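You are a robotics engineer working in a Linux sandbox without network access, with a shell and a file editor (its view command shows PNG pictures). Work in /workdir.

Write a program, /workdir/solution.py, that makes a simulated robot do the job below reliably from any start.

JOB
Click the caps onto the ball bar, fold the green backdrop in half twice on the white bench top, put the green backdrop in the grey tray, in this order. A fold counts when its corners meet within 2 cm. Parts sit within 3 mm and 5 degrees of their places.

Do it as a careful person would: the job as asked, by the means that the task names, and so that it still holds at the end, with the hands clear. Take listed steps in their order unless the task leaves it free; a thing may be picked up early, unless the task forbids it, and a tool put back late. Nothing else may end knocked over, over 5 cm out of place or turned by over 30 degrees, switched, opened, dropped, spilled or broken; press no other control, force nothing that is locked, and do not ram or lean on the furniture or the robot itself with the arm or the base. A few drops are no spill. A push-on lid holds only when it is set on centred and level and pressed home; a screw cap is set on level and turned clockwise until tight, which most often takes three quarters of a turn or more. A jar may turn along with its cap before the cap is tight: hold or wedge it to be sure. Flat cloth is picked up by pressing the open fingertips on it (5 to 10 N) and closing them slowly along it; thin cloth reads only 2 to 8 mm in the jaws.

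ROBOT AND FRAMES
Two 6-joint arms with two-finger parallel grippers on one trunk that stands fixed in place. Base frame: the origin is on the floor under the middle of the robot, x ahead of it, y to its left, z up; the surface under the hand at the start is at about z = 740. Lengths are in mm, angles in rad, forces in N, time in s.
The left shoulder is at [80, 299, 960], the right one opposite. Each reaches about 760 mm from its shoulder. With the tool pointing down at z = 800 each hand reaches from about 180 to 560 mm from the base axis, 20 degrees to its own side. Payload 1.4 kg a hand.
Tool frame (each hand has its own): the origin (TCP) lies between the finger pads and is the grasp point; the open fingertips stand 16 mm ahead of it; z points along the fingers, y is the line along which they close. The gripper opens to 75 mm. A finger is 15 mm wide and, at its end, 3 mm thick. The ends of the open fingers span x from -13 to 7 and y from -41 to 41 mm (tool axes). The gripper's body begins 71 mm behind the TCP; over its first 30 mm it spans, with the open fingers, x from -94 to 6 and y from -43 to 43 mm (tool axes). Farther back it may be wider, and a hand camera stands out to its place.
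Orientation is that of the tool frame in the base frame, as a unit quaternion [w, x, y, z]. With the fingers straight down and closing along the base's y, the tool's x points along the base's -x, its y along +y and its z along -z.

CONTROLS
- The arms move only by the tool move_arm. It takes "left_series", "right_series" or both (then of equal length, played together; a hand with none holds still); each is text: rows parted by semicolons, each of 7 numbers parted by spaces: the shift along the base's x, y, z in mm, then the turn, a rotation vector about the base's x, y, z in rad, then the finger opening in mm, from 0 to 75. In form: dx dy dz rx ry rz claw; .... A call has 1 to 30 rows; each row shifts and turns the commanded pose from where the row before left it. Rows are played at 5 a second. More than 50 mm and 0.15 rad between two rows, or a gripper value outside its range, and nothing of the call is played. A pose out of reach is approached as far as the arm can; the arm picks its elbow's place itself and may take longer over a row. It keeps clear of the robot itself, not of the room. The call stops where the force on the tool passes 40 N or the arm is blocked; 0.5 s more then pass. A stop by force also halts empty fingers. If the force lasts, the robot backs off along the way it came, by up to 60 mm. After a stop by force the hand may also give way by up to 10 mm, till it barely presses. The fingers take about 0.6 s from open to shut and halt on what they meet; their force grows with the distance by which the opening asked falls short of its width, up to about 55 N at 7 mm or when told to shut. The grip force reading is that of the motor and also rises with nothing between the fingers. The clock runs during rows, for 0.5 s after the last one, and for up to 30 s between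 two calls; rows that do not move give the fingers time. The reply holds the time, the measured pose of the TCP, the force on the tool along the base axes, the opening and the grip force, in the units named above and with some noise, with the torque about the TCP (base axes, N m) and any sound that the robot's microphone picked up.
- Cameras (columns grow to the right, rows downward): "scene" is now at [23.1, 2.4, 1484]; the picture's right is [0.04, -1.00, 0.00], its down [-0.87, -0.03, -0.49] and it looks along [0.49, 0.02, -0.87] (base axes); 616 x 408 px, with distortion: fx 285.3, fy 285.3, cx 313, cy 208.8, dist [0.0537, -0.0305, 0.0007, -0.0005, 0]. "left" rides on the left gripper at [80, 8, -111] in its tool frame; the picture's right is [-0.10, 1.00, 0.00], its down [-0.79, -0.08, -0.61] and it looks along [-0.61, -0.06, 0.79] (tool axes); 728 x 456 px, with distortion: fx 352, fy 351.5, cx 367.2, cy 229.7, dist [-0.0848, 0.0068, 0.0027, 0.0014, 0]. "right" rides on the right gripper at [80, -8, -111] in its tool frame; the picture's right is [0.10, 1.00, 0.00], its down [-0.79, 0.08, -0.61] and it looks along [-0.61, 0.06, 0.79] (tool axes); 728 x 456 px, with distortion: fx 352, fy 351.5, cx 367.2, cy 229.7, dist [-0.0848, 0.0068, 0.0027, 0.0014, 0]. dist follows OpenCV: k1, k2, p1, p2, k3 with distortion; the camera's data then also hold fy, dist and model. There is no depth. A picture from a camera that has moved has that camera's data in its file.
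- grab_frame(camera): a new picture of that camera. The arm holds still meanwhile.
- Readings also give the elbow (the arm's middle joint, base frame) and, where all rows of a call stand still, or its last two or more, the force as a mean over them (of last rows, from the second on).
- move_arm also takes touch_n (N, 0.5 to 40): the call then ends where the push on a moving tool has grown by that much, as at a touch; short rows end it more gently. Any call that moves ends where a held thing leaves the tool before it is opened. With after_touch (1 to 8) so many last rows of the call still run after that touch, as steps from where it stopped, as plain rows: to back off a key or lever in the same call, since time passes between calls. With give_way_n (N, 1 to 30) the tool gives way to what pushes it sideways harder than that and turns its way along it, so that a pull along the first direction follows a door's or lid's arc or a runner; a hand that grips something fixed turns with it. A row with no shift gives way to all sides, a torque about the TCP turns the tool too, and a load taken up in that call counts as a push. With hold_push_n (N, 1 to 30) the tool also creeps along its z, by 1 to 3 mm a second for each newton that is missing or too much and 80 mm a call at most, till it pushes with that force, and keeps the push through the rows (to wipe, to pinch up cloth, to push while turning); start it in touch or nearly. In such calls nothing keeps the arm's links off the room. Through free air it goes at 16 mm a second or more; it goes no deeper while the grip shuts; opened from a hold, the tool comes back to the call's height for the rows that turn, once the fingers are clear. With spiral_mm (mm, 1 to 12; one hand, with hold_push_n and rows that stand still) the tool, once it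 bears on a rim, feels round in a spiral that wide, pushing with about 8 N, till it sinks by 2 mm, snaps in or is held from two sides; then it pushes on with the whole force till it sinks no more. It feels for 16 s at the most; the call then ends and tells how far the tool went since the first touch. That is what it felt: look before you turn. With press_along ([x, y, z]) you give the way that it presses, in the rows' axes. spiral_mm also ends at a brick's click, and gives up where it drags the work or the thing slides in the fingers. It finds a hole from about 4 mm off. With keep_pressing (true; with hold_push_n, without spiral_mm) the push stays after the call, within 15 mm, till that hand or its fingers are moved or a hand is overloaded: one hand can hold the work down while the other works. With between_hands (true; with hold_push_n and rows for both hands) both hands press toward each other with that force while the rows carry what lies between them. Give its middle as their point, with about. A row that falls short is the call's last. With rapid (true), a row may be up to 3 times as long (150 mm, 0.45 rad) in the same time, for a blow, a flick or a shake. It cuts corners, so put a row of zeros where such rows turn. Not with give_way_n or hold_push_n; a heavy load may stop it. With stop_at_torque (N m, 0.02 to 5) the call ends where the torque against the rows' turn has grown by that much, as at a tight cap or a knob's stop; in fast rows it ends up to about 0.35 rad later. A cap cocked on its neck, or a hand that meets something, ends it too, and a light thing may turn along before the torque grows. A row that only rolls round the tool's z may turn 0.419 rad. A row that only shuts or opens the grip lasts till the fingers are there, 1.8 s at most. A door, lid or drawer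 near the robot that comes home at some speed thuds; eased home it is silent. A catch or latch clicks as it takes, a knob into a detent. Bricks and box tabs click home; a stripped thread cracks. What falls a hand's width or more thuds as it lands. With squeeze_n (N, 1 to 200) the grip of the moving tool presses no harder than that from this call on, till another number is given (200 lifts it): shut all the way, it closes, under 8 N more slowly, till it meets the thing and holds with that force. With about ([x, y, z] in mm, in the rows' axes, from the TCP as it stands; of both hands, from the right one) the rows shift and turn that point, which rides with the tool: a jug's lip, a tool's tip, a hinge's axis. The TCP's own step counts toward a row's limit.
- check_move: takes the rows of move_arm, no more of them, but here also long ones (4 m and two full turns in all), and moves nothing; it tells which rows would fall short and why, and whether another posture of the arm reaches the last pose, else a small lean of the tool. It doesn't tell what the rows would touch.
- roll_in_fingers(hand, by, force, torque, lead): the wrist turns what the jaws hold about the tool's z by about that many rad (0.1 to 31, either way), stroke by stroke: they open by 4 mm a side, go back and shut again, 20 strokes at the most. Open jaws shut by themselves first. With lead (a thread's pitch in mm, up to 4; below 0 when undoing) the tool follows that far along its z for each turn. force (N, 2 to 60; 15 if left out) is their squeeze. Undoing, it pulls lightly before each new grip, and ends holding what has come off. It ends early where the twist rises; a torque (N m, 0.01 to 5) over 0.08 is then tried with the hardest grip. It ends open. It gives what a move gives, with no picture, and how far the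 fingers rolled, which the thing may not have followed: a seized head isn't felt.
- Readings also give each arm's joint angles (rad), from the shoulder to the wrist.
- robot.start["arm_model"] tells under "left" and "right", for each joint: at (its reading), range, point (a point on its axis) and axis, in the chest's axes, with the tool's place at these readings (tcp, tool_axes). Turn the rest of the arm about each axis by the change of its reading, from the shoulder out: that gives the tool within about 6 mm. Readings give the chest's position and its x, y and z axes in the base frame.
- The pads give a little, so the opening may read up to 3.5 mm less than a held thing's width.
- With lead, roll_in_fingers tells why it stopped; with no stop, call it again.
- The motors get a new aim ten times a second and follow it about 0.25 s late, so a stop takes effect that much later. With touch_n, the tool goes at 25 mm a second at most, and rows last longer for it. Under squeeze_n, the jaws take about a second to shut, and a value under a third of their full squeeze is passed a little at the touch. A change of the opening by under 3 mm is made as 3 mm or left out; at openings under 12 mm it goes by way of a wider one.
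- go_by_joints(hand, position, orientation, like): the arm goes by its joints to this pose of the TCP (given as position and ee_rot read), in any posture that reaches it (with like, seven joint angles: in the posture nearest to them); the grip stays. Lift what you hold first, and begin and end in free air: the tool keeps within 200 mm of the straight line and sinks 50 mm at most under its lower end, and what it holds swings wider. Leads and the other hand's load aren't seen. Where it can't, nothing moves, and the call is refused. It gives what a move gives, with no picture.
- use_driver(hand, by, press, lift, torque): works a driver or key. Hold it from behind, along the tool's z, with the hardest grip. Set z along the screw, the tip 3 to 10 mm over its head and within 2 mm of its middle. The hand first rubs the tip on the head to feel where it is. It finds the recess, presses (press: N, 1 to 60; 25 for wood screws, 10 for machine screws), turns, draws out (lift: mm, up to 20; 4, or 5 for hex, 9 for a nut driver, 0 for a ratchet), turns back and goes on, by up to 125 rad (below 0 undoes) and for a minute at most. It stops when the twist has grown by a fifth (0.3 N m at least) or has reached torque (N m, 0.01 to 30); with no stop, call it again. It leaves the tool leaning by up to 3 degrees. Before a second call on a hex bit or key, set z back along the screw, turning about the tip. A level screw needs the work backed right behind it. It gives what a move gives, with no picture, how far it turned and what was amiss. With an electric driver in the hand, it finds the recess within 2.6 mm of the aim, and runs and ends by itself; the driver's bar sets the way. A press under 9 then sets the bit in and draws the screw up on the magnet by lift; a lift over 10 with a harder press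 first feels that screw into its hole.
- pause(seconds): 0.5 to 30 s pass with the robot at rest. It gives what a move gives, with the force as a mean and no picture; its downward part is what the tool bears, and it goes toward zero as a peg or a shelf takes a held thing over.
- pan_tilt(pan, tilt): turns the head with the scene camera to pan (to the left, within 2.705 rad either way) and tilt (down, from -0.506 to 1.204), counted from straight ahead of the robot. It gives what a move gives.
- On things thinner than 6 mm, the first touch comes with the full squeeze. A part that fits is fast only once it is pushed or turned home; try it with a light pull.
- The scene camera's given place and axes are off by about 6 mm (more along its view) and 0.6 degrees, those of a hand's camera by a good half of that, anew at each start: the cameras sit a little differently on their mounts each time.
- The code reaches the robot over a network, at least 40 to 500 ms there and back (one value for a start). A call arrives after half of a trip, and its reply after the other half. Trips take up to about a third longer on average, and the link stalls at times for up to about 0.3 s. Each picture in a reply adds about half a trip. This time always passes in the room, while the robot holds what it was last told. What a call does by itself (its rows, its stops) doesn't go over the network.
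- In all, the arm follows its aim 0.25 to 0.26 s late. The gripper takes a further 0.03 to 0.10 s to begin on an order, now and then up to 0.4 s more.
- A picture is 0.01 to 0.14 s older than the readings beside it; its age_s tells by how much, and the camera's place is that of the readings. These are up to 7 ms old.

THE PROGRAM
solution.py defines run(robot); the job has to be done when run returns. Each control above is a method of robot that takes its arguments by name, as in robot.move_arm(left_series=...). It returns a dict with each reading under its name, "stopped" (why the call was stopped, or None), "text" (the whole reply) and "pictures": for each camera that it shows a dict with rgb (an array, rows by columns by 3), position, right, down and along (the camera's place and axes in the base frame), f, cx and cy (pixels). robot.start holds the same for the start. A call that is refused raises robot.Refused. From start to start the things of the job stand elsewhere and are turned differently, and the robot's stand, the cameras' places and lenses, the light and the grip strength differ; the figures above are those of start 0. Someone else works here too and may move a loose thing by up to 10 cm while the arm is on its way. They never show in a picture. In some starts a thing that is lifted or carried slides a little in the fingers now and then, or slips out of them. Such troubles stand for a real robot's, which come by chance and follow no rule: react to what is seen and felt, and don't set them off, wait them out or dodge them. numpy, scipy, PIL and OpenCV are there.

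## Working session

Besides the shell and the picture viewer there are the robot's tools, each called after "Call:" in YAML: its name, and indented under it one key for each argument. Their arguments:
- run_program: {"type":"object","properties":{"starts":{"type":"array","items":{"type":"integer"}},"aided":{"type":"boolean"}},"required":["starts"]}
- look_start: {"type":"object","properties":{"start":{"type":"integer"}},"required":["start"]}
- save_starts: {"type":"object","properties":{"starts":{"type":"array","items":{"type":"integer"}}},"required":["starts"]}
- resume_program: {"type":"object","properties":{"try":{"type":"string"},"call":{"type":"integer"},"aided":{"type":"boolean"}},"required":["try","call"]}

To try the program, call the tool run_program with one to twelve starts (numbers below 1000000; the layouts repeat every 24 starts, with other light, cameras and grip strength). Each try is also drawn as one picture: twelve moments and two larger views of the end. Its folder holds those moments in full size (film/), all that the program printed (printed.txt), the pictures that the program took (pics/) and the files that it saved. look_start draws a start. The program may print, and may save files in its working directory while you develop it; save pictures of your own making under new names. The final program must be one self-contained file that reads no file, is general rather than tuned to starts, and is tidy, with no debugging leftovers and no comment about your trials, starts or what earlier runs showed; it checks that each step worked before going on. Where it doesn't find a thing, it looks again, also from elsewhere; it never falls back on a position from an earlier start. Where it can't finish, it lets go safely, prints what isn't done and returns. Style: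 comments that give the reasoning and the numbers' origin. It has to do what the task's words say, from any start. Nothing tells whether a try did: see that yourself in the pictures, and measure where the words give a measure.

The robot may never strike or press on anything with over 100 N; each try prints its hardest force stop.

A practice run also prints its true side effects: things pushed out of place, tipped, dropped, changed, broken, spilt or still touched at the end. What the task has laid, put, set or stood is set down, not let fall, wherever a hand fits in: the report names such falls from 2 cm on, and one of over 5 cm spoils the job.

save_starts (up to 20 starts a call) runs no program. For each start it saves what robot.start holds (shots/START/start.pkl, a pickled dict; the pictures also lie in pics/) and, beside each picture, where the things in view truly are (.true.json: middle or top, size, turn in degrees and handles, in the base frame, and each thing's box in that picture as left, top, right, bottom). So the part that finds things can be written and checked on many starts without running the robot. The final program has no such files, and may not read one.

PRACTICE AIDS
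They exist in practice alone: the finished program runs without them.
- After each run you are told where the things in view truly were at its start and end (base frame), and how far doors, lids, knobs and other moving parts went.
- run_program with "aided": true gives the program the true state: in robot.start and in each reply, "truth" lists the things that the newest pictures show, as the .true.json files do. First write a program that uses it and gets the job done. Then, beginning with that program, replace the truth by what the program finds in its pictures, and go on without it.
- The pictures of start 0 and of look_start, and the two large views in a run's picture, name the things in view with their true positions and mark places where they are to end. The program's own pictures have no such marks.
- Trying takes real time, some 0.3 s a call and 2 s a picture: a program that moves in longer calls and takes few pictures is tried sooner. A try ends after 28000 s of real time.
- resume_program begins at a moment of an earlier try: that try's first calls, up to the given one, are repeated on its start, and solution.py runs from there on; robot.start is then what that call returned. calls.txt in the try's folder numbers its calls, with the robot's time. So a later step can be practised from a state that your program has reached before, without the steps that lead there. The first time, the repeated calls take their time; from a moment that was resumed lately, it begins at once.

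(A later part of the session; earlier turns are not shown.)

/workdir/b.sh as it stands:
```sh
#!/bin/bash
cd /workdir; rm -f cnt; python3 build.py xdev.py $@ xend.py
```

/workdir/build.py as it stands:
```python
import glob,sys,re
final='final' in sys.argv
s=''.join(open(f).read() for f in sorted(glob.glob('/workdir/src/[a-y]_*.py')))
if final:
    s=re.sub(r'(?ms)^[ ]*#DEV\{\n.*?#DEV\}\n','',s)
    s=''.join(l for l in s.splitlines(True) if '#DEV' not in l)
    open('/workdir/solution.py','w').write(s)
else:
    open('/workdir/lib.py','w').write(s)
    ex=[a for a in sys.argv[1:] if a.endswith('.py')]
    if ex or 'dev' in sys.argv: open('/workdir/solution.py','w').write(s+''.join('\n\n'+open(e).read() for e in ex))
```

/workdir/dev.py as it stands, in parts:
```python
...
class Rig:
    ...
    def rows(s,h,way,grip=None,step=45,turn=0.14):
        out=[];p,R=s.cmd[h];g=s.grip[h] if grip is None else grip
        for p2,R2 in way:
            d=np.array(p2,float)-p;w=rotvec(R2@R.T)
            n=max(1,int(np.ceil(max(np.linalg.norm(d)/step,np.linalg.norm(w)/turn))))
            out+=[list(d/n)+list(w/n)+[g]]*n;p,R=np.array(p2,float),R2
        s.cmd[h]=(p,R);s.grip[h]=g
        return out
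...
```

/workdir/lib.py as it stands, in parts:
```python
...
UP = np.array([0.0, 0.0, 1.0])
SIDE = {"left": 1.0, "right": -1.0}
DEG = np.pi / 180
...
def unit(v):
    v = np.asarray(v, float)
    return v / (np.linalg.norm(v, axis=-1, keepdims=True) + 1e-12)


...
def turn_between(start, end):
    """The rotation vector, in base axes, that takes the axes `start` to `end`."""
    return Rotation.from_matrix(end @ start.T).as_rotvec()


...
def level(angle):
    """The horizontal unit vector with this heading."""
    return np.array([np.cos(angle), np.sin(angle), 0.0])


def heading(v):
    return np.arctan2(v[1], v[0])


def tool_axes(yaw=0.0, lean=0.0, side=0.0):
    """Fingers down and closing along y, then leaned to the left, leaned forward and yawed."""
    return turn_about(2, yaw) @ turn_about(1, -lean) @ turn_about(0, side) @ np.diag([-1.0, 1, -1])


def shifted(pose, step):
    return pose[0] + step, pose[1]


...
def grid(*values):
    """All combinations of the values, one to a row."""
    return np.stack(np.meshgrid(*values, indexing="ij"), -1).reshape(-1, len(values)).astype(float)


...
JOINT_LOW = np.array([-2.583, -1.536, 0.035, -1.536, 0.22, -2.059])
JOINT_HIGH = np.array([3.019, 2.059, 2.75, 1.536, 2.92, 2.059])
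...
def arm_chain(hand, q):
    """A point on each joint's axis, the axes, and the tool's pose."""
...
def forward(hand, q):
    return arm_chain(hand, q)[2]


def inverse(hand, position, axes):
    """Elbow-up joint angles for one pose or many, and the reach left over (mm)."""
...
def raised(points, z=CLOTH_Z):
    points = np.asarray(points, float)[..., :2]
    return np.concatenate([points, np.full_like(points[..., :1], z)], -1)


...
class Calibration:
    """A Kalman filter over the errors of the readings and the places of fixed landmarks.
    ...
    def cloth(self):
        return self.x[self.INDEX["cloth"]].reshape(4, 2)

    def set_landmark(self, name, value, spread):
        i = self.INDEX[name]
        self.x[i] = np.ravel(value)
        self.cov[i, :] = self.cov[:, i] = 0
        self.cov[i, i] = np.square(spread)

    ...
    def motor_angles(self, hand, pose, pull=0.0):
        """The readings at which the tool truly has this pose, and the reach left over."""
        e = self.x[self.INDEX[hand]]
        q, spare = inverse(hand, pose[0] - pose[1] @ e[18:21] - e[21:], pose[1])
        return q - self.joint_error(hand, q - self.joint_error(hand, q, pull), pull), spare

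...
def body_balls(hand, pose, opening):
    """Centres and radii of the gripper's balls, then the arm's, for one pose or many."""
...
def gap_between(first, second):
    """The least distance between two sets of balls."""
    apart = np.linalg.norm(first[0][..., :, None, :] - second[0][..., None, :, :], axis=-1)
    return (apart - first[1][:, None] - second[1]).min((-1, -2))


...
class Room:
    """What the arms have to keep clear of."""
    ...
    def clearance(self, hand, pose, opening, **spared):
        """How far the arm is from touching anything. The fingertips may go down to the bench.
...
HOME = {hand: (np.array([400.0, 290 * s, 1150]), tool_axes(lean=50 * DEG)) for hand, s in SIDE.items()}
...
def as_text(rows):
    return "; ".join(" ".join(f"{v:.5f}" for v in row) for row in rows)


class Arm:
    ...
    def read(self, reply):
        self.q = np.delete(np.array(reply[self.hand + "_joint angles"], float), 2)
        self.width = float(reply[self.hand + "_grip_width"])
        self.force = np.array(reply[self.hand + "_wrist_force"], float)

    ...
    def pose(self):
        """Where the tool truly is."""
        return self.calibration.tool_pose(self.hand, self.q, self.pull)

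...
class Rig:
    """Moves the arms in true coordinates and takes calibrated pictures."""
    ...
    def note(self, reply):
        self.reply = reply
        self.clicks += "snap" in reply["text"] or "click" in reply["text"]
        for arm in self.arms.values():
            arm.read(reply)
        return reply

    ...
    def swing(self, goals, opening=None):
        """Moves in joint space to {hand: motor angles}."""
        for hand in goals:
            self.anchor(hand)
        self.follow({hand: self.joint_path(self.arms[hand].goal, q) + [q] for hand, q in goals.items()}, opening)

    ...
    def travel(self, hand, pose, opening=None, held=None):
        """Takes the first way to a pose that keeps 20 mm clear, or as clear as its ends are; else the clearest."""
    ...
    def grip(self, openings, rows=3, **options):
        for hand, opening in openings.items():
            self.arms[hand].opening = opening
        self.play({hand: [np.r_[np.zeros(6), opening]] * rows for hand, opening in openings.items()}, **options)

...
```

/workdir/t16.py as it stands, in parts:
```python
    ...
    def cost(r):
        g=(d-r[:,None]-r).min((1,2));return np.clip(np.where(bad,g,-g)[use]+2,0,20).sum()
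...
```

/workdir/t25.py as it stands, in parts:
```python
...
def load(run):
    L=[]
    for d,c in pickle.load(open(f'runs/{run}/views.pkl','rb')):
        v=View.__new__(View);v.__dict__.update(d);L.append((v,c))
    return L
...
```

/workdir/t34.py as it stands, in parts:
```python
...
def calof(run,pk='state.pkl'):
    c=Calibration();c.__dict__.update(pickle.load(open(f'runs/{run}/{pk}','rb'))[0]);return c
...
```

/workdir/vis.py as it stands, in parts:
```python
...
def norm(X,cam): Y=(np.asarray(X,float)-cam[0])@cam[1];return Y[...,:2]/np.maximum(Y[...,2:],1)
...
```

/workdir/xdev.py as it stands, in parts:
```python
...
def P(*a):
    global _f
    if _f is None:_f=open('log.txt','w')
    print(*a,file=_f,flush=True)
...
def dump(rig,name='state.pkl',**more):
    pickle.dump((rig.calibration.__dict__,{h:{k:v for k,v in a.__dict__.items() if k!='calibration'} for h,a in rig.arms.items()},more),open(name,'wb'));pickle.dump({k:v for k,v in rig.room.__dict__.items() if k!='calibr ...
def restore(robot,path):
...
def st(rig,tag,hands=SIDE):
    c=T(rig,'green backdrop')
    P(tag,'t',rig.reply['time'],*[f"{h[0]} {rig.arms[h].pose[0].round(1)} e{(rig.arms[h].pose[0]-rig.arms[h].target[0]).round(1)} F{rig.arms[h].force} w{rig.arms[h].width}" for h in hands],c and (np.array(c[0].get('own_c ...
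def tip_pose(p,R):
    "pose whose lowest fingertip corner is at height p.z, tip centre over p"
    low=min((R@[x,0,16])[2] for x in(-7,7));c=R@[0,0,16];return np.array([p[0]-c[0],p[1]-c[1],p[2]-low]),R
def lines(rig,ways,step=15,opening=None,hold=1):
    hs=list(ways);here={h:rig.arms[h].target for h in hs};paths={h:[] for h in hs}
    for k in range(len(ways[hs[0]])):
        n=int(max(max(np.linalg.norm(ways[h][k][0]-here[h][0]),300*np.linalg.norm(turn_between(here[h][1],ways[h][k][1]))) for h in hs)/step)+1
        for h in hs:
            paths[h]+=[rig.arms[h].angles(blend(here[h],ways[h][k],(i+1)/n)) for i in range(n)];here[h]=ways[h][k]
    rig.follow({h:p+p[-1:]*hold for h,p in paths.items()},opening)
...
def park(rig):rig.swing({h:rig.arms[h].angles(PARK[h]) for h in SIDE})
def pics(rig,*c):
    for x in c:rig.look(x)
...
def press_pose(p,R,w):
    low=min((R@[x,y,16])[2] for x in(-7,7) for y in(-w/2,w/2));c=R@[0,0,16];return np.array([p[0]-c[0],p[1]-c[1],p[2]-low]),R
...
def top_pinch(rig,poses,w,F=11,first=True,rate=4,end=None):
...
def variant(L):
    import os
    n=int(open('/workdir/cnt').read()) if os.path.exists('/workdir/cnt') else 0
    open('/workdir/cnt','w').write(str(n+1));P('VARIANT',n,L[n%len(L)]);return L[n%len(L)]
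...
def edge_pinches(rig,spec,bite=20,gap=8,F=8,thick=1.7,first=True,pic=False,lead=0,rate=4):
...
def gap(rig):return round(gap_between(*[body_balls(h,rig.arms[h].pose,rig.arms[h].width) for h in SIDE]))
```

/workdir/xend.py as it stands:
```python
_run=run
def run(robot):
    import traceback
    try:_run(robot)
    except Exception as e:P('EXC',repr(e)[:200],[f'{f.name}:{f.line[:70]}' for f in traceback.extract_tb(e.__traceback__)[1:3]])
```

```bash
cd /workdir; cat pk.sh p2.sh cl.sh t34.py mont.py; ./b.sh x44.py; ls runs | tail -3
```

```text
#!/bin/bash
# pk.sh K cols scale [pattern]: compact log + montage of the last K pictures of the newest run
d=$(ls -d runs/* | tail -1); W=${W:-230} ./cl.sh ${d#runs/}
python3 mont.py v/a.png ${2:-4} ${3:-0.5} $(ls $d/pics/*.png | grep -E "${4:-.}" | sort -t/ -k4 -n | tail -$1)
#!/bin/bash
# p2.sh NRUNS K cols scale [regex]: logs + montage of the last K pictures of each of the newest runs
F=""
for d in $(ls -d runs/* | tail -$1); do W=${W:-230} ./cl.sh ${d#runs/} "${5:-.}"; F="$F $(ls $d/pics/*.png | sort -t/ -k4 -n | tail -$2)"; done
python3 mont.py v/a.png $3 $4 $F
#!/bin/bash
# cl.sh run [regex]: compact log
grep -E "${2:-.}" runs/$1/log.txt | grep -vE "  (half|over t|at t|laid t|inspect|above|grip)|'taken'" | sed -E 's/np.float(64|32)//g; s/array//g; s/ +/ /g;s/([0-9]\.[0-9])[0-9]{3,}/\1/g; s/([0-9])\.0?([], ])/\1\2/g' | cut -c1-${W:-200}
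from lib import *
import json,pickle,glob,sys
np.set_printoptions(precision=1,suppress=True,linewidth=190)
def loadpic(f):
    j=json.load(open(f.replace('.png','.json')));j['rgb']=cv2.imread(f)[...,::-1];return j
def calof(run,pk='state.pkl'):
    c=Calibration();c.__dict__.update(pickle.load(open(f'runs/{run}/{pk}','rb'))[0]);return c
def viewof(cal,f):
    cam=f.split('_')[-1][:-4];v=View(cam,loadpic(f))
    if cam in SIDE:
        o,fa=nominal_mount(cam);ax=v.read_pose[1]@fa.T;v.q=inverse(cam,v.read_pose[0]-ax@o,ax)[0];v.pull=0
    v.pose=cal.camera_pose(v);return v
def ortho(v,x0,x1,y0,y1,s=2,z=742):
    X,Y=np.meshgrid(np.arange(x1,x0,-1/s),np.arange(y1,y0,-1/s),indexing='ij');p=np.stack([X,Y,0*X+z],-1);px=v.pixels(p).astype(np.float32)
    im=cv2.remap(v.rgb[...,::-1].copy(),px[...,0],px[...,1],cv2.INTER_LINEAR)
    for x in range(-(-x0//50)*50,x1,50):cv2.line(im,(0,int((x1-x)*s)),(8,int((x1-x)*s)),(0,0,255));cv2.putText(im,str(x),(9,int((x1-x)*s)+4),0,.35,(0,0,255))
    for y in range(-(-y0//50)*50,y1,50):cv2.line(im,(int((y1-y)*s),im.shape[0]-8),(int((y1-y)*s),im.shape[0]),(0,0,255));cv2.putText(im,str(y),(int((y1-y)*s)-10,im.shape[0]-10),0,.35,(0,0,255))
    return im
if __name__=='__main__':
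    from mont import mont
    cal=calof('083_start0');mont([ortho(viewof(cal,f'runs/088_start0/pics/{n}.png'),330,560,-200,0) for n in('115_right','120_left','122_left')],'v/a.png',3)
import sys,cv2,numpy as np
def mont(files,out,cols,scale=1.0,labels=None):
    ims=[cv2.imread(f) if isinstance(f,str) else f for f in files]
    h=max(i.shape[0] for i in ims);w=max(i.shape[1] for i in ims)
    rows=(len(ims)+cols-1)//cols
    M=np.zeros((rows*h,cols*w,3),np.uint8)
    for k,i in enumerate(ims):
        i=i.copy()
        lab=labels[k] if labels else (files[k].split('/')[-1] if isinstance(files[k],str) else str(k))
        cv2.putText(i,lab,(5,18),0,0.55,(0,255,255),2)
        M[k//cols*h:k//cols*h+i.shape[0],k%cols*w:k%cols*w+i.shape[1]]=i
    if scale!=1:M=cv2.resize(M,None,fx=scale,fy=scale,interpolation=cv2.INTER_AREA if scale<1 else cv2.INTER_CUBIC)
    cv2.imwrite(out,M)
if __name__=='__main__':
    mont(sys.argv[4:],sys.argv[1],int(sys.argv[2]),float(sys.argv[3]))
102_start0
103_start0
104_start0
```

Call:
resume_program:
  try: "083_start0"
  call: 77
  aided: true

```text
start 0: the program ran to its end; ended at 178 s after 35 calls; force stops 0; side effects: bd cloth is still touched; picture: runs/105_start0/film.png
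truly, at the start (base frame, mm): sphere cap middle [653.0, 451.0, 759.0], turned -31.0 degrees; sphere cap middle [361.0, 394.0, 759.0], turned 169.0 degrees; sphere cap middle [281.0, 362.0, 759.0], turned -144.0 degrees; sphere cap middle [476.0, 379.0, 759.0], turned 149.0 degrees; green backdrop middle [440.0, 44.0, 741.0], its own corners [[278.0, 225.0, 741.0], [296.0, -154.0, 741.0], [604.0, -137.0, 741.0], [582.0, 241.0, 742.0]], 98% lying open; white bench top top [498.0, -295.0, 740.0], turned -90.0 degrees; tray top [412.0, -342.0, 744.0], turned -90.0 degrees; ball bar middle [383.0, 290.0, 771.0], turned -90.0 degrees; grey tray middle [412.0, -342.0, 752.0], turned -90.0 degrees
truly, at the end (base frame, mm): sphere cap middle [653.0, 451.0, 759.0], turned -31.0 degrees; sphere cap middle [361.0, 394.0, 759.0], turned 169.0 degrees; sphere cap middle [281.0, 362.0, 759.0], turned -144.0 degrees; sphere cap middle [476.0, 379.0, 759.0], turned 149.0 degrees; green backdrop middle [482.0, -9.0, 772.0], its own corners [[518.0, 183.0, 741.0], [524.0, -104.0, 886.0], [528.0, -106.0, 895.0], [518.0, 179.0, 743.0]], 39% lying open; white bench top top [498.0, -295.0, 740.0], turned -90.0 degrees; tray top [412.0, -342.0, 744.0], turned -90.0 degrees; grey tray middle [412.0, -342.0, 752.0], turned -90.0 degrees; ball bar middle [383.0, 290.0, 771.0], turned -90.0 degrees
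```

```bash
cd /workdir; ./pk.sh 8 4 0.5
```

```text
VARIANT 0 (43, 43, 42, 24)
press right [-1.73 1.95 2.54] tilt 0 14.9
shut right [(43, -6, (-0.4)), (34, -7, (0.2)), (26, -7, (0.4)), (17, -8, (0.1)), (3, -11, (-1.3))] w 3.1 24.0
aside t 154.3 l [ 329.4 441.4 1001.2] e[-1.1 1.4 -0.3] F[-3.7 -1.5 -3.1] w29.9 r [ 519.6 -116.3 763.7] e[-1.2 1.3 -0.5] F[-14.7 -2.3 2 ] w2.7 ([[526, 223, 741], [522, -104, 743], [527, -106, 753], [525, 220, 743]], 765, 0.49)
press left [-2.86 -1.34 2.39] tilt -0.4 14.1
shut left [(43, -5, (-1.9)), (35, -7, (-2.1)), (27, -6, (-1.6)), (19, -4, (-0.8)), (0, -1, (0.0))] w 0 42.2
gap 63.2
{'right': ([ 520.47, -111.53, 741 ]), 'left': ([ 391.48, -113.2 , 741 ])} [ 523 -152.5 741 ] [ 368.01 -154.51 741 ]
gap 75.7
lift t 175.8 l [ 379.1 -109.1 794.7] e[-0.1 1.9 -0.6] F[ 4.1 -8.7 -2.3] w0 r [ 519.6 -117.6 793.6] e[-0.3 0.3 -3.3] F[ 0.3 -0.7 -3.9] w2.7 ([[522, 222, 741], [523, -105, 775], [527, -107, 784], [522, 219, 743]], 797, 0.48)
 REPLY 177.8 ['left hand out of reach, approached as far as the arm can: row 6 (row 6: the arm would meet the other arm; short by 25 mm and 0.017 rad)', 'right hand out of reach, approached as far as the arm can: row 6 (row 6: the
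EXC Stopped('a pose was out of reach') ["run:go(at(0,120,.5),at(0,240,1),step=25);st(rig,'high')", "go:lines(rig,{h:[w[h] for w in W] for h in SIDE},step=step);P('gap',gap_b"]
```

View /workdir/v/a.png

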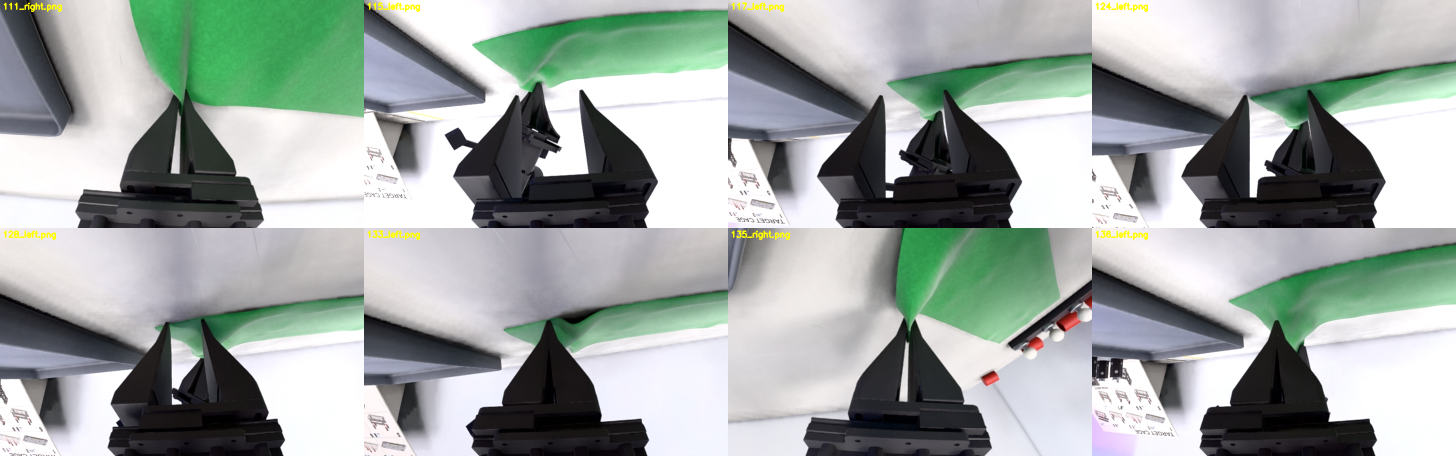

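```bash
cd /workdir; cat > x57.py <<'E'
import re
def run(robot):
    rig=Rig(robot);rig.swing({h:inverse(h,*HOME[h])[0] for h in SIDE})
    rng=np.random.default_rng(1);out=[];U=rng.uniform
    while len(out)<700:
        th=U(-5,45)*DEG;u=level(-th);c=np.array([U(400,520),U(-180,100),U(760,1010)])
        Rr=tool_axes(-th+U(-25,45)*DEG,U(-15,30)*DEG,U(-10,40)*DEG);Rl=tool_axes(-th+U(-35,15)*DEG,U(15,62)*DEG,U(-35,15)*DEG)
        pr=c+60*u;pl=c-60*u;d=unit(np.array([-U(0,.6),1,U(-.1,.3)]));e=unit(np.array([U(-.2,.4),-1,0]))
        ts=np.linspace(90,-40,28);W={'left':[(pl+t*d,Rl) for t in ts],'right':[(pr+t*e,Rr) for t in ts]}
        ok=True
        for h in SIDE:
            q,sp=inverse(h,np.array([p for p,_ in W[h]]),np.array([r for _,r in W[h]]))
            if sp.min()<5 or (q<JOINT_LOW+.03).any() or (q>JOINT_HIGH-.03).any():ok=False
            W[h]=[(W[h][0][0]+[0,60*SIDE[h],60],W[h][0][1])]+W[h]
        if not ok:continue
        S={}
        for h in SIDE:
            here=rig.arms[h].told;rows=[]
            for p in W[h]:rows.append(np.r_[p[0]-here[0],turn_between(here[1],p[1]),4]);here=p
            S[h+'_series']=as_text(rows)
        try:t=robot.check_move(**S)['text']
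        except robot.Refused as x:P(x);continue
        out.append((W,t))
        if len(out)<4:P(t[:700])
    pickle.dump(out,open('probe.pkl','wb'))
E
./b.sh x57.py
```

```text
(no output)
```

Call:
run_program:
  starts: [0]
  aided: true

```text
start 0: the program ran to its end; ended at 51 s after 701 calls; force stops 0; side effects: none; picture: runs/106_start0/film.png
truly, at the start (base frame, mm): sphere cap middle [653.0, 451.0, 759.0], turned -31.0 degrees; sphere cap middle [361.0, 394.0, 759.0], turned 169.0 degrees; sphere cap middle [281.0, 362.0, 759.0], turned -144.0 degrees; sphere cap middle [476.0, 379.0, 759.0], turned 149.0 degrees; green backdrop middle [440.0, 44.0, 741.0], its own corners [[278.0, 225.0, 741.0], [296.0, -154.0, 741.0], [604.0, -137.0, 741.0], [582.0, 241.0, 742.0]], 98% lying open; white bench top top [498.0, -295.0, 740.0], turned -90.0 degrees; tray top [412.0, -342.0, 744.0], turned -90.0 degrees; ball bar middle [383.0, 290.0, 771.0], turned -90.0 degrees; grey tray middle [412.0, -342.0, 752.0], turned -90.0 degrees
truly, at the end (base frame, mm): sphere cap middle [653.0, 451.0, 759.0], turned -31.0 degrees; sphere cap middle [361.0, 394.0, 759.0], turned 169.0 degrees; sphere cap middle [281.0, 362.0, 759.0], turned -144.0 degrees; sphere cap middle [476.0, 379.0, 759.0], turned 149.0 degrees; green backdrop middle [440.0, 44.0, 741.0], its own corners [[278.0, 225.0, 741.0], [296.0, -154.0, 741.0], [604.0, -137.0, 741.0], [582.0, 241.0, 742.0]], 98% lying open; white bench top top [498.0, -295.0, 740.0], turned -90.0 degrees; tray top [412.0, -342.0, 744.0], turned -90.0 degrees; ball bar middle [383.0, 290.0, 771.0], turned -90.0 degrees; grey tray middle [412.0, -342.0, 752.0], turned -90.0 degrees
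```

```bash
cd /workdir; cut -c1-600 runs/106_start0/log.txt | head -8; cat > t39.py <<'E'
import pickle,re,collections
out=pickle.load(open('runs/106_start0/probe.pkl','rb'))
c=collections.Counter()
for W,t in out:
    c[tuple(sorted(set(re.sub(r'[\d.]+','#',m) for m in re.findall(r'row \d+[^;)]*',t))))]+=1
for k,v in c.most_common(8):print(v,k)
E
python3 t39.py
```

```text
every row is in reach
every row is in reach
every row is in reach
571 ()
70 ('row # (row #: the arm would meet the other arm',)
35 ('row # (row #: joint # at its end (# is at the shoulder',)
12 ('row #, # (row #: joint # at its end (# is at the shoulder',)
6 ("row # (row #: the arm can't take that pose from this posture",)
3 ('row # (row #: joint # at its end (# is at the shoulder', 'row # (row #: the arm would meet the other arm')
1 ("row #, # (row #: the arm would meet the robot's body",)
1 ("row #, #, #, #, #, #, #, #, #, #, #, #, #, #, #, #, #, #, #, #, #, #, #, #, #, #, #, # (row #: the arm would meet the robot's body",)
```

```bash
cd /workdir; cat > t39.py <<'E'
import pickle,re,collections
from lib import *
np.set_printoptions(precision=1,suppress=True,linewidth=190)
out=pickle.load(open('runs/106_start0/probe.pkl','rb'))
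k=0
def segd(a,b,c,d):
    t=np.linspace(0,1,21)[:,None];return np.linalg.norm((a+t*(b-a))[:,None]-(c+t*(d-c))[None],axis=-1).min()
def parts(h,p):
    pts,ax,(tp,R)=arm_chain(h,inverse(h,*p)[0]);return [pts[2],pts[3],pts[4],tp-100*R[:,2]-44*R[:,0],tp]
for W,t in out:
    m=re.findall(r'row (\d+): the arm would meet the other arm',t)
    if m and k<14:
        k+=1;r=int(m[0])-1
        A,B=[parts(h,W[h][r]) for h in SIDE]
        print(r,round(gap_between(*[body_balls(h,W[h][r],4) for h in SIDE])),np.array([segd(A[i],A[i+1],B[j],B[j+1]) for i in range(4) for j in range(4)]).astype(int))
        if k<3:print(t[:400])
g=[min(gap_between(*[body_balls(h,W[h][r],4) for h in SIDE]) for r in range(10,29,3)) for W,t in out if 'every' in t]
print(np.percentile(g,[0,10,50,90]))
E
python3 t39.py
```

```text
22 -1 [123 124 139 179 123 123 123 136 149 122 114 106 178 132 114  96]
left hand would fall short: row 23 (row 23: the arm would meet the other arm; short by 4.0 mm and 0.0 rad; another posture of the arm reaches the last pose)
25 -23 [136 149 178 212 134 135 138 155 140 129 117 111 165 130 117  87]
right hand would fall short: row 26 (row 26: the arm would meet the other arm; short by 4.0 mm and 0.0 rad; another posture of the arm reaches the last pose)
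22 3 [147 160 182 226 142 136 138 167 144 122 119 124 162 122 119 107]
28 3 [163 163 171 199 146 124 123 134 146 108  92  90 156 108  92  83]
23 -9 [177 168 169 210 170 134 134 154 166 106 100 104 167 106 100  93]
27 -5 [149 166 202 233 143 143 156 176 142 129 124 125 150 129 122  89]
26 -10 [169 160 161 193 169 139 138 146 173 113  96  92 175 113  93  74]
26 -6 [166 168 179 216 150 130 130 151 149 111 105 107 157 111 105  88]
27 -38 [195 206 211 237 177 160 159 171 176 135 123 117 180 135 119  65]
28 -2 [167 167 182 213 143 129 130 148 140 105  99 103 145 105  99 101]
26 -24 [174 167 169 205 168 134 134 150 170 120 107 103 179 120 107  80]
20 -14 [156 155 163 213 151 126 126 158 154 116 114 119 171 117 114 117]
17 12 [138 147 176 216 137 142 145 167 146 140 135 134 176 143 135 128]
28 -4 [168 174 198 239 140 141 152 188 130 109 109 131 130 109 109 100]
[-50.1 -18.3  -9.4   5.4]
```

```bash
cd /workdir; grep REPLY runs/105_start0/log.txt | cut -c1-900; tail -3 runs/105_start0/calls.txt | cut -c1-300; cat > t40.py <<'E'
from t34 import *
exec(open('t39.py').read().split("out=")[0].split("from lib import *")[1]);
def segd(a,b,c,d):
    t=np.linspace(0,1,21)[:,None];return np.linalg.norm((a+t*(b-a))[:,None]-(c+t*(d-c))[None],axis=-1).min()
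def parts(h,p):
    pts,ax,(tp,R)=arm_chain(h,inverse(h,*p)[0]);return [pts[2],pts[3],pts[4],tp-100*R[:,2]-44*R[:,0],tp]
def tipat(p,R):
    low=min((R@[x,y,16])[2] for x in(-7,7) for y in(-4,4));c=R@[0,0,16];return np.array([p[0]-c[0],p[1]-c[1],p[2]-low]),R
cal=calof('083_start0')
for z,m in((40,.1),(120,.5),(145,.6),(170,.7),(240,1)):
    W={'right':tipat(np.array([520,-111,741+z]),tool_axes(30*DEG,(15+5*m)*DEG,25*DEG)),'left':tipat(np.array([391,-113,741+z]),tool_axes(-10*DEG,(42+12*m)*DEG))}
    W2={h:forward(h,cal.motor_angles(h,W[h])[0]) for h in W}
    for V in(W,W2):
        A,B=[parts(h,V[h]) for h in SIDE]
        print(z,round(gap_between(*[body_balls(h,V[h],4) for h in SIDE])),np.array([segd(A[i],A[i+1],B[j],B[j+1]) for i in range(4) for j in range(4)]).astype(int))
print(np.array(A),np.array(B))
E
python3 t40.py
```

```text
  REPLY 177.8 ['left hand out of reach, approached as far as the arm can: row 6 (row 6: the arm would meet the other arm; short by 25.0 mm and 0.017 rad)', 'right hand out of reach, approached as far as the arm can: row 6 (row 6: the arm would meet the other arm; short by 6.0 mm and 0.052 rad)']
110 175.8 s grab_frame
111 175.9 s grab_frame
112 177.8 s move_arm
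40 74 [188 293 305 310 184 269 266 261 186 231 216 201 203 230 203 140]
40 83 [189 306 320 325 181 281 280 276 182 240 229 216 195 237 210 152]
120 77 [189 304 315 318 168 278 275 269 168 237 222 207 180 234 204 140]
120 65 [190 317 329 332 163 290 289 284 163 247 235 222 170 239 209 152]
145 66 [190 306 317 320 160 280 277 271 160 239 224 209 169 235 204 140]
145 50 [193 319 332 334 156 292 291 285 154 248 236 223 158 239 209 152]
170 48 [194 309 319 322 153 283 279 273 152 240 226 210 156 236 203 140]
170 33 [198 322 333 335 150 294 292 287 144 249 238 224 145 239 208 152]
240 21 [217 303 315 317 156 274 271 266 135 229 215 203 135 221 185 125]
240 13 [223 315 327 329 158 284 283 279 130 237 226 216 129 222 188 136]
[[ 122.7  175.4 1195.4]
 [ 236.   -49.9 1189.5]
 [ 258.9  -95.5 1135.8]
 [ 312.2 -108.2 1098.6]
 [ 368.4 -123.3 1006.1]] [[ 300.2 -243.9 1095.4]
 [ 514.9 -193.8 1217.8]
 [ 530.1 -190.3 1145.5]
 [ 533.7 -153.8 1090.3]
 [ 503.8 -119.3  991. ]]
```

```bash
cd /workdir; cat > t41.py <<'E'
import pickle,re
from lib import *
np.set_printoptions(precision=0,suppress=True,linewidth=190)
out=pickle.load(open('runs/106_start0/probe.pkl','rb'))
def pts(h,p):
    q=inverse(h,*p)[0];P_,ax,(tp,R)=arm_chain(h,q)
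    f=P_[3]-P_[2];L=[P_[1]+(P_[2]-P_[1])*t for t in(.5,)]+[P_[2]+f*t for t in(0,.25,.5,.75,1)]+[P_[4],tp-100*R[:,2]-44*R[:,0],tp-60*R[:,2],tp,tp+R@[87,0,-120]]
    return np.array(L)
ok=[];bad=[]
for W,t in out:
    m=re.findall(r'row (\d+): the arm would meet the other arm',t)
    if 'every' in t:rs=range(10,29,2)
    elif m and 'joint' not in t:
        r=int(m[0])-1;rs=range(r-4,r);bad.append(np.linalg.norm(pts('left',W['left'][r])[:,None]-pts('right',W['right'][r])[None],axis=-1))
    else:continue
    for r in rs:ok.append(np.linalg.norm(pts('left',W['left'][r])[:,None]-pts('right',W['right'][r])[None],axis=-1))
ok=np.array(ok);bad=np.array(bad);print(ok.min(0));print(bad.min(0))
E
python3 t41.py
```

```text
[[430. 371. 348. 336. 335. 338. 343. 385. 377. 409. 277.]
 [321. 290. 283. 284. 261. 249. 266. 311. 312. 350. 221.]
 [270. 237. 223. 227. 219. 206. 217. 259. 262. 305. 178.]
 [220. 189. 167. 167. 156. 163. 177. 214. 219. 268. 150.]
 [174. 148. 117. 108.  94. 106. 128. 172. 189. 241. 127.]
 [141.  97.  82.  60.  36.  62.  80. 134. 167. 224. 102.]
 [148. 129.  83.  71.  60.  66.  46.  78.  96. 151.  28.]
 [210. 168. 130. 117. 121. 102.  52.  34.  34.  94.   5.]
 [214. 166. 150. 159. 175. 160. 101.  80.  44.  71.   4.]
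 [244. 210. 202. 205. 204. 192. 140. 100.  57.  56.  49.]
 [153. 115. 129. 168. 187. 198. 166. 165. 139. 163.  42.]]
[[435. 404. 398. 392. 392. 401. 401. 428. 408. 425. 322.]
 [344. 302. 294. 300. 318. 345. 358. 400. 399. 424. 300.]
 [295. 248. 234. 237. 256. 288. 300. 343. 346. 374. 252.]
 [252. 196. 177. 176. 196. 232. 245. 289. 293. 328. 204.]
 [219. 144. 125. 115. 138. 180. 196. 236. 240. 288. 159.]
 [201. 106.  80.  61.  87. 124. 139. 180. 194. 245. 118.]
 [206. 134. 107. 100. 106. 134. 115. 125. 125. 172.  49.]
 [229. 181. 145. 130. 144. 130.  91.  81.  67. 116.  11.]
 [212. 201. 179. 177. 182. 180. 133. 112.  72. 105.  16.]
 [245. 247. 225. 220. 214. 205. 150. 116.  68.  66.  61.]
 [149. 182. 191. 211. 215. 237. 221. 210. 169. 190.  85.]]
```

```bash
cd /workdir; cat > t41.py <<'E'
import pickle,re
from lib import *
np.set_printoptions(precision=0,suppress=True,linewidth=190)
out=pickle.load(open('runs/106_start0/probe.pkl','rb'))
def g(a,b):return round(gap_between(body_balls('left',a,4),body_balls('right',b,4)))
k=0
for W,t in out:
    m=re.findall(r'(left|right) hand would fall short: row[^(]*\(row (\d+): the arm would meet the other arm',t)
    if m and k<24:
        k+=1;h,r=m[0];r=int(r)-1;L,R=W['left'],W['right']
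        print(len(m),h,r,g(L[r],R[r]),g(L[r-1],R[r-1]),[g(L[r],x) for x in(HOME['right'],R[-1],R[0])] if h=='left' else [g(x,R[r]) for x in(HOME['left'],L[-1],L[0])],'z',round(L[r][0][2]),t.count('row'))
E
python3 t41.py
```

```text
1 left 22 -1 -2 [289, -5, 134] z 795 2
1 right 25 -23 -18 [409, -28, 107] z 798 2
1 left 22 3 5 [226, -3, 109] z 784 2
1 left 28 3 3 [197, 3, 120] z 972 2
1 left 23 -9 -10 [226, -15, 71] z 912 2
1 left 27 -5 -3 [168, -5, 122] z 783 2
1 left 26 -10 -6 [268, -18, 107] z 901 2
1 left 26 -6 -5 [268, -7, 94] z 808 2
1 left 27 -38 -32 [236, -38, 100] z 811 2
1 left 28 -2 0 [269, -2, 102] z 968 2
1 left 26 -24 -23 [280, -25, 85] z 810 2
1 left 20 -14 -8 [291, -6, 94] z 863 2
1 left 17 12 16 [212, -1, 115] z 846 2
1 left 28 -4 -11 [220, -4, 70] z 862 2
1 left 28 -4 -7 [293, -4, 126] z 924 2
1 left 24 -6 -14 [101, -10, 87] z 1006 4
1 left 28 -5 -2 [280, -5, 131] z 814 2
1 right 27 -12 -4 [299, -14, 73] z 942 2
1 left 21 -10 -12 [313, -6, 60] z 764 2
1 right 27 -19 -16 [368, -19, 98] z 765 2
1 left 15 -11 -8 [286, 0, 91] z 872 2
1 left 21 -8 -10 [91, -14, 90] z 983 2
1 left 28 -25 -27 [196, -25, 100] z 779 2
1 left 25 -2 3 [352, -4, 104] z 774 2
```

```bash
cd /workdir; cat > t42.py <<'E'
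from lib import *
np.set_printoptions(precision=0,suppress=True,linewidth=190)
def tipat(p,R):
    low=min((R@[x,y,16])[2] for x in(-7,7) for y in(-4,4));c=R@[0,0,16];return np.array([p[0]-c[0],p[1]-c[1],p[2]-low]),R
room=Room(Calibration());room.calibration.set_landmark('bar',[383,400,0],1);room.frame=np.array([383,390,0.])
def ease(h,p,w):
    q,sp=inverse(h,*p);return min(sp,100*np.minimum(q-JOINT_LOW,JOINT_HIGH-q).min()),room.clearance(h,p,w)
def gaps(a,b,w):
    A,B=body_balls('left',a,w),body_balls('right',b,w);D=np.linalg.norm(A[0][:,None]-B[0][None],axis=-1)-A[1][:,None]-B[1]
    return D.min(),min(D[-15:].min(),D[:,-15:].min())
for th in(0,15,30,45):
  for B in((370,-150),(340,-90),(400,-90)):
    u=level(-th*DEG);B=np.array([*B,741.]);s=f'{th} {B[:2]}'
    for fl,nl in((0,45),(-10,45),(-15,40),(-25,30)):
        a=tipat(B+18*u,tool_axes(-th*DEG,nl*DEG));b=tipat(B+145*u,tool_axes(-th*DEG,fl*DEG))
        s+=f' |{fl},{nl} g{np.array(gaps(a,b,51))} L{np.array(ease("left",a,51))} R{round(ease("right",b,51)[0])}'
    print(s.replace('.','').replace('  ',' '))
E
python3 build.py; python3 t42.py
```

```text
0 [ 370 -150] |0,45 g[14 31] L[61 1] R14 |-10,45 g[9 9] L[61 1] R-28 |-15,40 g[-1 -1] L[51 1] R-48 |-25,30 g[-17 -17] L[29 1] R-85
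0 [340 -90] |0,45 g[14 63] L[67 1] R21 |-10,45 g[40 40] L[67 1] R-19 |-15,40 g[30 30] L[75 1] R-38 |-25,30 g[15 15] L[91 1] R-74
0 [400 -90] |0,45 g[14 30] L[72 1] R-34 |-10,45 g[32 32] L[72 1] R-75 |-15,40 g[26 26] L[80 1] R-94 |-25,30 g[10 10] L[65 1] R-131
15 [ 370 -150] |0,45 g[14 93] L[81 1] R32 |-10,45 g[40 51] L[81 1] R-7 |-15,40 g[43 43] L[75 1] R-26 |-25,30 g[26 26] L[44 1] R-62
15 [340 -90] |0,45 g[ 14 107] L[81 1] R45 |-10,45 g[ 40 103] L[81 1] R9 |-15,40 g[47 60] L[88 1] R-9 |-25,30 g[54 54] L[101  1] R-43
15 [400 -90] |0,45 g[14 70] L[88 1] R-12 |-10,45 g[40 71] L[88 1] R-49 |-15,40 g[47 67] L[94 1] R-67 |-25,30 g[52 52] L[78 1] R-102
30 [ 370 -150] |0,45 g[ 14 112] L[99 1] R58 |-10,45 g[ 40 130] L[99 1] R23 |-15,40 g[47 93] L[92 1] R5 |-25,30 g[59 59] L[54 1] R-28
30 [340 -90] |0,45 g[ 14 112] L[81 1] R68 |-10,45 g[ 40 132] L[81 1] R45 |-15,40 g[ 47 130] L[90 1] R29 |-25,30 g[60 73] L[111  1] R-14
30 [400 -90] |0,45 g[ 14 113] L[98 1] R18 |-10,45 g[40 91] L[98 1] R-14 |-15,40 g[47 86] L[108  1] R-30 |-25,30 g[60 80] L[86 1] R-62
45 [ 370 -150] |0,45 g[ 14 114] L[112  1] R74 |-10,45 g[ 40 135] L[112  1] R52 |-15,40 g[ 47 132] L[101  1] R40 |-25,30 g[ 60 121] L[60 1] R11
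45 [340 -90] |0,45 g[ 14 114] L[75 1] R81 |-10,45 g[ 40 135] L[75 1] R64 |-15,40 g[ 47 132] L[85 1] R55 |-25,30 g[ 60 127] L[108  1] R35
45 [400 -90] |0,45 g[ 14 115] L[94 1] R55 |-10,45 g[ 40 135] L[94 1] R29 |-15,40 g[ 47 133] L[105  1] R15 |-25,30 g[ 60 100] L[90 1] R-12
```

```bash
cd /workdir; cat > x58.py <<'E'
def run(robot):
    th,B2=variant([(15,(335,-135))]);th*=DEG
    rig=restore(robot,'/workdir/runs/017_start0/state.pkl');cal=rig.calibration
    C=cloth(rig);w=40;L=308
    u=unit(C[2]+C[3]-C[0]-C[1]);u[2]=0;v=np.cross(UP,u);yaw=heading(u)
    def R(h,lean,yaw=0):return tool_axes(yaw,lean*DEG)@np.diag([-1.,1,-1])@tool_axes(-SIDE[h]*np.pi/2)
    g={h:raised(C[0 if h=='left' else 1]+(L/2+2)*u-SIDE[h]*v*14) for h in SIDE}
    top_pinch(rig,{h:press_pose(g[h],R(h,0,yaw),w) for h in SIDE},w)
    span=np.linalg.norm(rig.arms['left'].pose[0]-rig.arms['right'].pose[0])-2
    u=level(-th);v=np.cross(UP,u);c=raised(B2)+194*v+15*u
    def at(x,z,lean):return {h:tip_pose(c+x*u+SIDE[h]*span/2*v+z*UP,R(h,lean,-th)) for h in SIDE}
    def go(*W,step=20):
        P([[round(rig.room.ease(h,(w[h][0][None],w[h][1][None]),4)[0]) for h in SIDE] for w in W]);lines(rig,{h:[w[h] for w in W] for h in SIDE},step=step)
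    lines(rig,{h:[shifted(rig.arms[h].target,30*UP)] for h in SIDE})
    go(at(L/2,L/2,20),at(L/2+30,L/2+20,22));rig.note(robot.pause(seconds=1));st(rig,'hang')
    go(at(L/2+20,L/2,22),at(L/2-55,L/2-45,22),step=10)
    go(at(25,28,25))
    go(at(0,8,35),step=10);st(rig,'down')
    rig.grip({h:30 for h in SIDE},rows=1)
    lines(rig,{h:[shifted(rig.arms[h].target,25*(UP-u)),shifted(rig.arms[h].target,90*UP-25*u)] for h in SIDE})
    park(rig);rig.note(robot.pause(seconds=.5));st(rig,'end');dump(rig);pics(rig,'scene')
E
./b.sh x58.py
```

```text
(no output)
```

Call:
resume_program:
  try: "017_start0"
  call: 55
  aided: true

```text
start 0: the program ran to its end; ended at 140 s after 23 calls; force stops 0; side effects: none; picture: runs/107_start0/film.png
truly, at the start (base frame, mm): sphere cap middle [653.0, 451.0, 759.0], turned -31.0 degrees; sphere cap middle [361.0, 394.0, 759.0], turned 169.0 degrees; sphere cap middle [281.0, 362.0, 759.0], turned -144.0 degrees; sphere cap middle [476.0, 379.0, 759.0], turned 149.0 degrees; green backdrop middle [440.0, 44.0, 741.0], its own corners [[278.0, 225.0, 741.0], [296.0, -154.0, 741.0], [604.0, -137.0, 741.0], [582.0, 241.0, 742.0]], 98% lying open; white bench top top [498.0, -295.0, 740.0], turned -90.0 degrees; tray top [412.0, -342.0, 744.0], turned -90.0 degrees; ball bar middle [383.0, 290.0, 771.0], turned -90.0 degrees; grey tray middle [412.0, -342.0, 752.0], turned -90.0 degrees
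truly, at the end (base frame, mm): sphere cap middle [653.0, 451.0, 759.0], turned -31.0 degrees; sphere cap middle [361.0, 394.0, 759.0], turned 169.0 degrees; sphere cap middle [281.0, 362.0, 759.0], turned -144.0 degrees; sphere cap middle [476.0, 379.0, 759.0], turned 149.0 degrees; green backdrop middle [467.0, 31.0, 741.0], its own corners [[581.0, 202.0, 741.0], [488.0, -175.0, 741.0], [489.0, -173.0, 742.0], [580.0, 200.0, 743.0]], 51% lying open; white bench top top [498.0, -295.0, 740.0], turned -90.0 degrees; tray top [412.0, -342.0, 744.0], turned -90.0 degrees; hexagon post middle [351.0, -546.0, 776.0], turned -90.0 degrees; hexagon post middle [409.0, -546.0, 776.0], turned -90.0 degrees; hexagon post middle [351.0, -604.0, 776.0], turned -90.0 degrees; hexagon post middle [467.0, -546.0, 776.0], turned -90.0 degrees; grey tray middle [412.0, -342.0, 752.0], turned -90.0 degrees; ball bar middle [383.0, 290.0, 771.0], turned -90.0 degrees; hexagon post middle [409.0, -604.0, 776.0], turned -90.0 degrees; post holder middle [438.0, -575.0, 747.0], turned -90.0 degrees; hexagon post middle [467.0, -604.0, 776.0], turned -90.0 degrees
```

```bash
cd /workdir; tail -1 runs/107_start0/calls.txt; cat >> xdev.py <<'E'
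def gaps2(a,b,w):
    A,B=body_balls('left',a,w),body_balls('right',b,w);D=np.linalg.norm(A[0][...,:,None,:]-B[0][...,None,:,:],axis=-1)-A[1][:,None]-B[1]
    return D.min((-1,-2)),np.minimum(D[...,-15:,:].min((-1,-2)),D[...,-15:].min((-1,-2)))
def best_pair(rig,tips,yaw,want,w=4,weight=(1,.5,1)):
    opts={'right':grid(np.arange(0,41,10),np.arange(-10,31,5),np.arange(-10,31,10)),'left':grid(np.arange(-30,11,10),np.arange(30,61,6),np.arange(-40,1,10))};C={}
    for h in SIDE:
        ps=[tipat(tips[h],tool_axes(yaw+a*DEG,b*DEG,c*DEG)) for a,b,c in opts[h]];ps=np.array([p for p,_ in ps]),np.array([r for _,r in ps])
        e=rig.room.ease(h,ps,w);cost=(((opts[h]-want[h])*weight)**2).sum(1)+30*np.maximum(11-e,0)**2;q,sp=rig.calibration.motor_angles(h,ps);cost+=5*np.maximum(20-sp,0)**2
        k=np.argsort(cost)[:45];C[h]=(ps[0][k],ps[1][k]),cost[k],opts[h][k],e[k]
    L,R=C['left'][0],C['right'][0];g,gl=gaps2((L[0][:,None],L[1][:,None]),(R[0][None],R[1][None]),w)
    tot=C['left'][1][:,None]+C['right'][1]+10*np.maximum(30-g,0)**2+10*np.maximum(60-gl,0)**2;i,j=np.unravel_index(tot.argmin(),tot.shape)
    P('pair',tips['right'].round(),C['left'][2][i],C['right'][2][j],round(C['left'][3][i]),round(C['right'][3][j]),round(g[i,j]),round(gl[i,j]))
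    return {'left':(L[0][i],L[1][i]),'right':(R[0][j],R[1][j])}
E
cat > x59.py <<'E'
def run(robot):
    bite,H,fl=variant([(43,220,-7)])
    rig=restore(robot,'/workdir/runs/107_start0/state.pkl');cal=rig.calibration
    C=cloth(rig);r=rig.arms['right'];l=rig.arms['left'];v=unit(C[0]+C[3]-C[1]-C[2]);v[2]=0;u=np.cross(v,UP);yaw=heading(u)
    A=raised((C[1]+C[2])/2);B=A-155*u
    R={'right':tool_axes(yaw,fl*DEG),'left':tool_axes(yaw,42*DEG)}
    spec={'right':(A-9*u,v,R['right']),'left':(B+18*u,v,R['left'])}
    pre={h:press_pose(spec[h][0]+18*v,R[h],51) for h in SIDE};P(gaps2(pre['left'],pre['right'],51))
    rig.travel('right',shifted(pre['right'],30*UP+15*u),51);rig.travel('left',shifted(pre['left'],30*UP-15*u),51)
    g=edge_pinches(rig,spec,bite,F=9,first=False,pic=True,lead=1)
    t0={h:raised(g[h][0]+16*g[h][1][:,2]) for h in SIDE};P(t0,gap(rig));st(rig,'pinched',[])
    want={'right':np.array([0,fl,0]),'left':np.array([0,42,0])}
    def at(dy,z):return best_pair(rig,{h:t0[h]+dy*v+z*UP for h in SIDE},yaw,want)
    def go(*W,step=20):lines(rig,{h:[w[h] for w in W] for h in SIDE},step=step)
    go({h:shifted(g[h],30*UP) for h in SIDE});st(rig,'lift');pics(rig,'right','left')
    go(at(0,120),at(0,H),step=25);st(rig,'high')
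    go(at(0,160));st(rig,'turn');pics(rig,'right','left')
    C=cloth(rig);D=(C[0]+C[3])/2;dy=(D-t0['right'])@v-43;dx=(D-A)@u;P('dy',dy,'dx',dx)
    for h in SIDE:t0[h]=t0[h]+dx*u
    go(at(dy-120,130),at(dy-30,40),at(dy,14),step=12);st(rig,'down');pics(rig,'right','left');dump(rig,t0=t0,v=v,u=u,dy=dy)
E
./b.sh x59.py
```

```text
78 139.7 s grab_frame
```

Call:
resume_program:
  try: "107_start0"
  call: 78
  aided: true

```text
start 0: the program ran to its end; ended at 145 s after 4 calls; force stops 0; side effects: none; picture: runs/108_start0/film.png
truly, at the start (base frame, mm): sphere cap middle [653.0, 451.0, 759.0], turned -31.0 degrees; sphere cap middle [361.0, 394.0, 759.0], turned 169.0 degrees; sphere cap middle [281.0, 362.0, 759.0], turned -144.0 degrees; sphere cap middle [476.0, 379.0, 759.0], turned 149.0 degrees; green backdrop middle [440.0, 44.0, 741.0], its own corners [[278.0, 225.0, 741.0], [296.0, -154.0, 741.0], [604.0, -137.0, 741.0], [582.0, 241.0, 742.0]], 98% lying open; white bench top top [498.0, -295.0, 740.0], turned -90.0 degrees; tray top [412.0, -342.0, 744.0], turned -90.0 degrees; ball bar middle [383.0, 290.0, 771.0], turned -90.0 degrees; grey tray middle [412.0, -342.0, 752.0], turned -90.0 degrees
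truly, at the end (base frame, mm): sphere cap middle [653.0, 451.0, 759.0], turned -31.0 degrees; sphere cap middle [361.0, 394.0, 759.0], turned 169.0 degrees; sphere cap middle [281.0, 362.0, 759.0], turned -144.0 degrees; sphere cap middle [476.0, 379.0, 759.0], turned 149.0 degrees; green backdrop middle [467.0, 31.0, 741.0], its own corners [[581.0, 202.0, 741.0], [488.0, -175.0, 741.0], [489.0, -173.0, 742.0], [580.0, 200.0, 743.0]], 51% lying open; white bench top top [498.0, -295.0, 740.0], turned -90.0 degrees; grey tray middle [412.0, -342.0, 752.0], turned -90.0 degrees; ball bar middle [383.0, 290.0, 771.0], turned -90.0 degrees; hexagon post middle [525.0, -546.0, 776.0], turned -90.0 degrees; hexagon post middle [467.0, -546.0, 776.0], turned -90.0 degrees; hexagon post middle [409.0, -546.0, 776.0], turned -90.0 degrees; hexagon post middle [351.0, -546.0, 776.0], turned -90.0 degrees; post holder middle [438.0, -575.0, 747.0], turned -90.0 degrees
```

```bash
cd /workdir; ./pk.sh 10 4 0.5
```

```text
VARIANT 0 (43, 220, -7)
((29.0), (91.6))
 CHECK [1.14 0.74 1.69 0.13 2.1 0.7 ] ['left hand would fall short: row 22, 23, 24, 25, 26 (row 22: the arm would meet the other arm; short by 13 mm and 0 rad; another posture of the arm reaches the last pose)']
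 CHECK [1.14 0.74 1.69 0.13 2.1 0.7 ] ['left hand would fall short: row 25, 26, 27, 28, 29 (row 25: the arm would meet the other arm; short by 12 mm and 0 rad; another posture of the arm reaches the last pose)']
 TIGHT -4.8 [-19, -11, -22, -10, -18, -44, -59, -68, -59, -68, -35, -62, -15, -15, -18, -44] [-0.49 0.02 1.7 1.11 1.56 -0.05] [1.14 0.74 1.69 0.13 2.1 0.7 ]
EXC Stopped('there is no clear way') ["run:rig.travel('right',shifted(pre['right'],30*UP+15*u),51);rig.travel('le", 'travel:raise Stopped("there is no clear way")']
```

View /workdir/v/a.png

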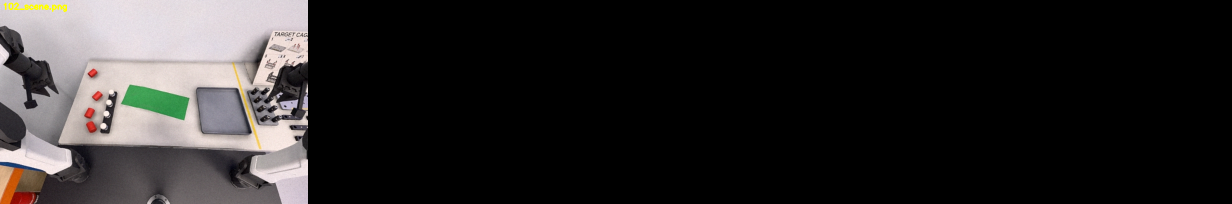

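```bash
cd /workdir; sed -i "s/    rig.travel('right',shifted(pre\['right'\],30\*UP+15\*u),51);rig.travel('left',shifted(pre\['left'\],30\*UP-15\*u),51)/    rig.travel('left',shifted(pre['left'],30*UP-15*u),51);rig.travel('right',shifted(pre['right'],50*UP+15*u-60*v),51)/" x59.py; ./b.sh x59.py
```

```text
(no output)
```

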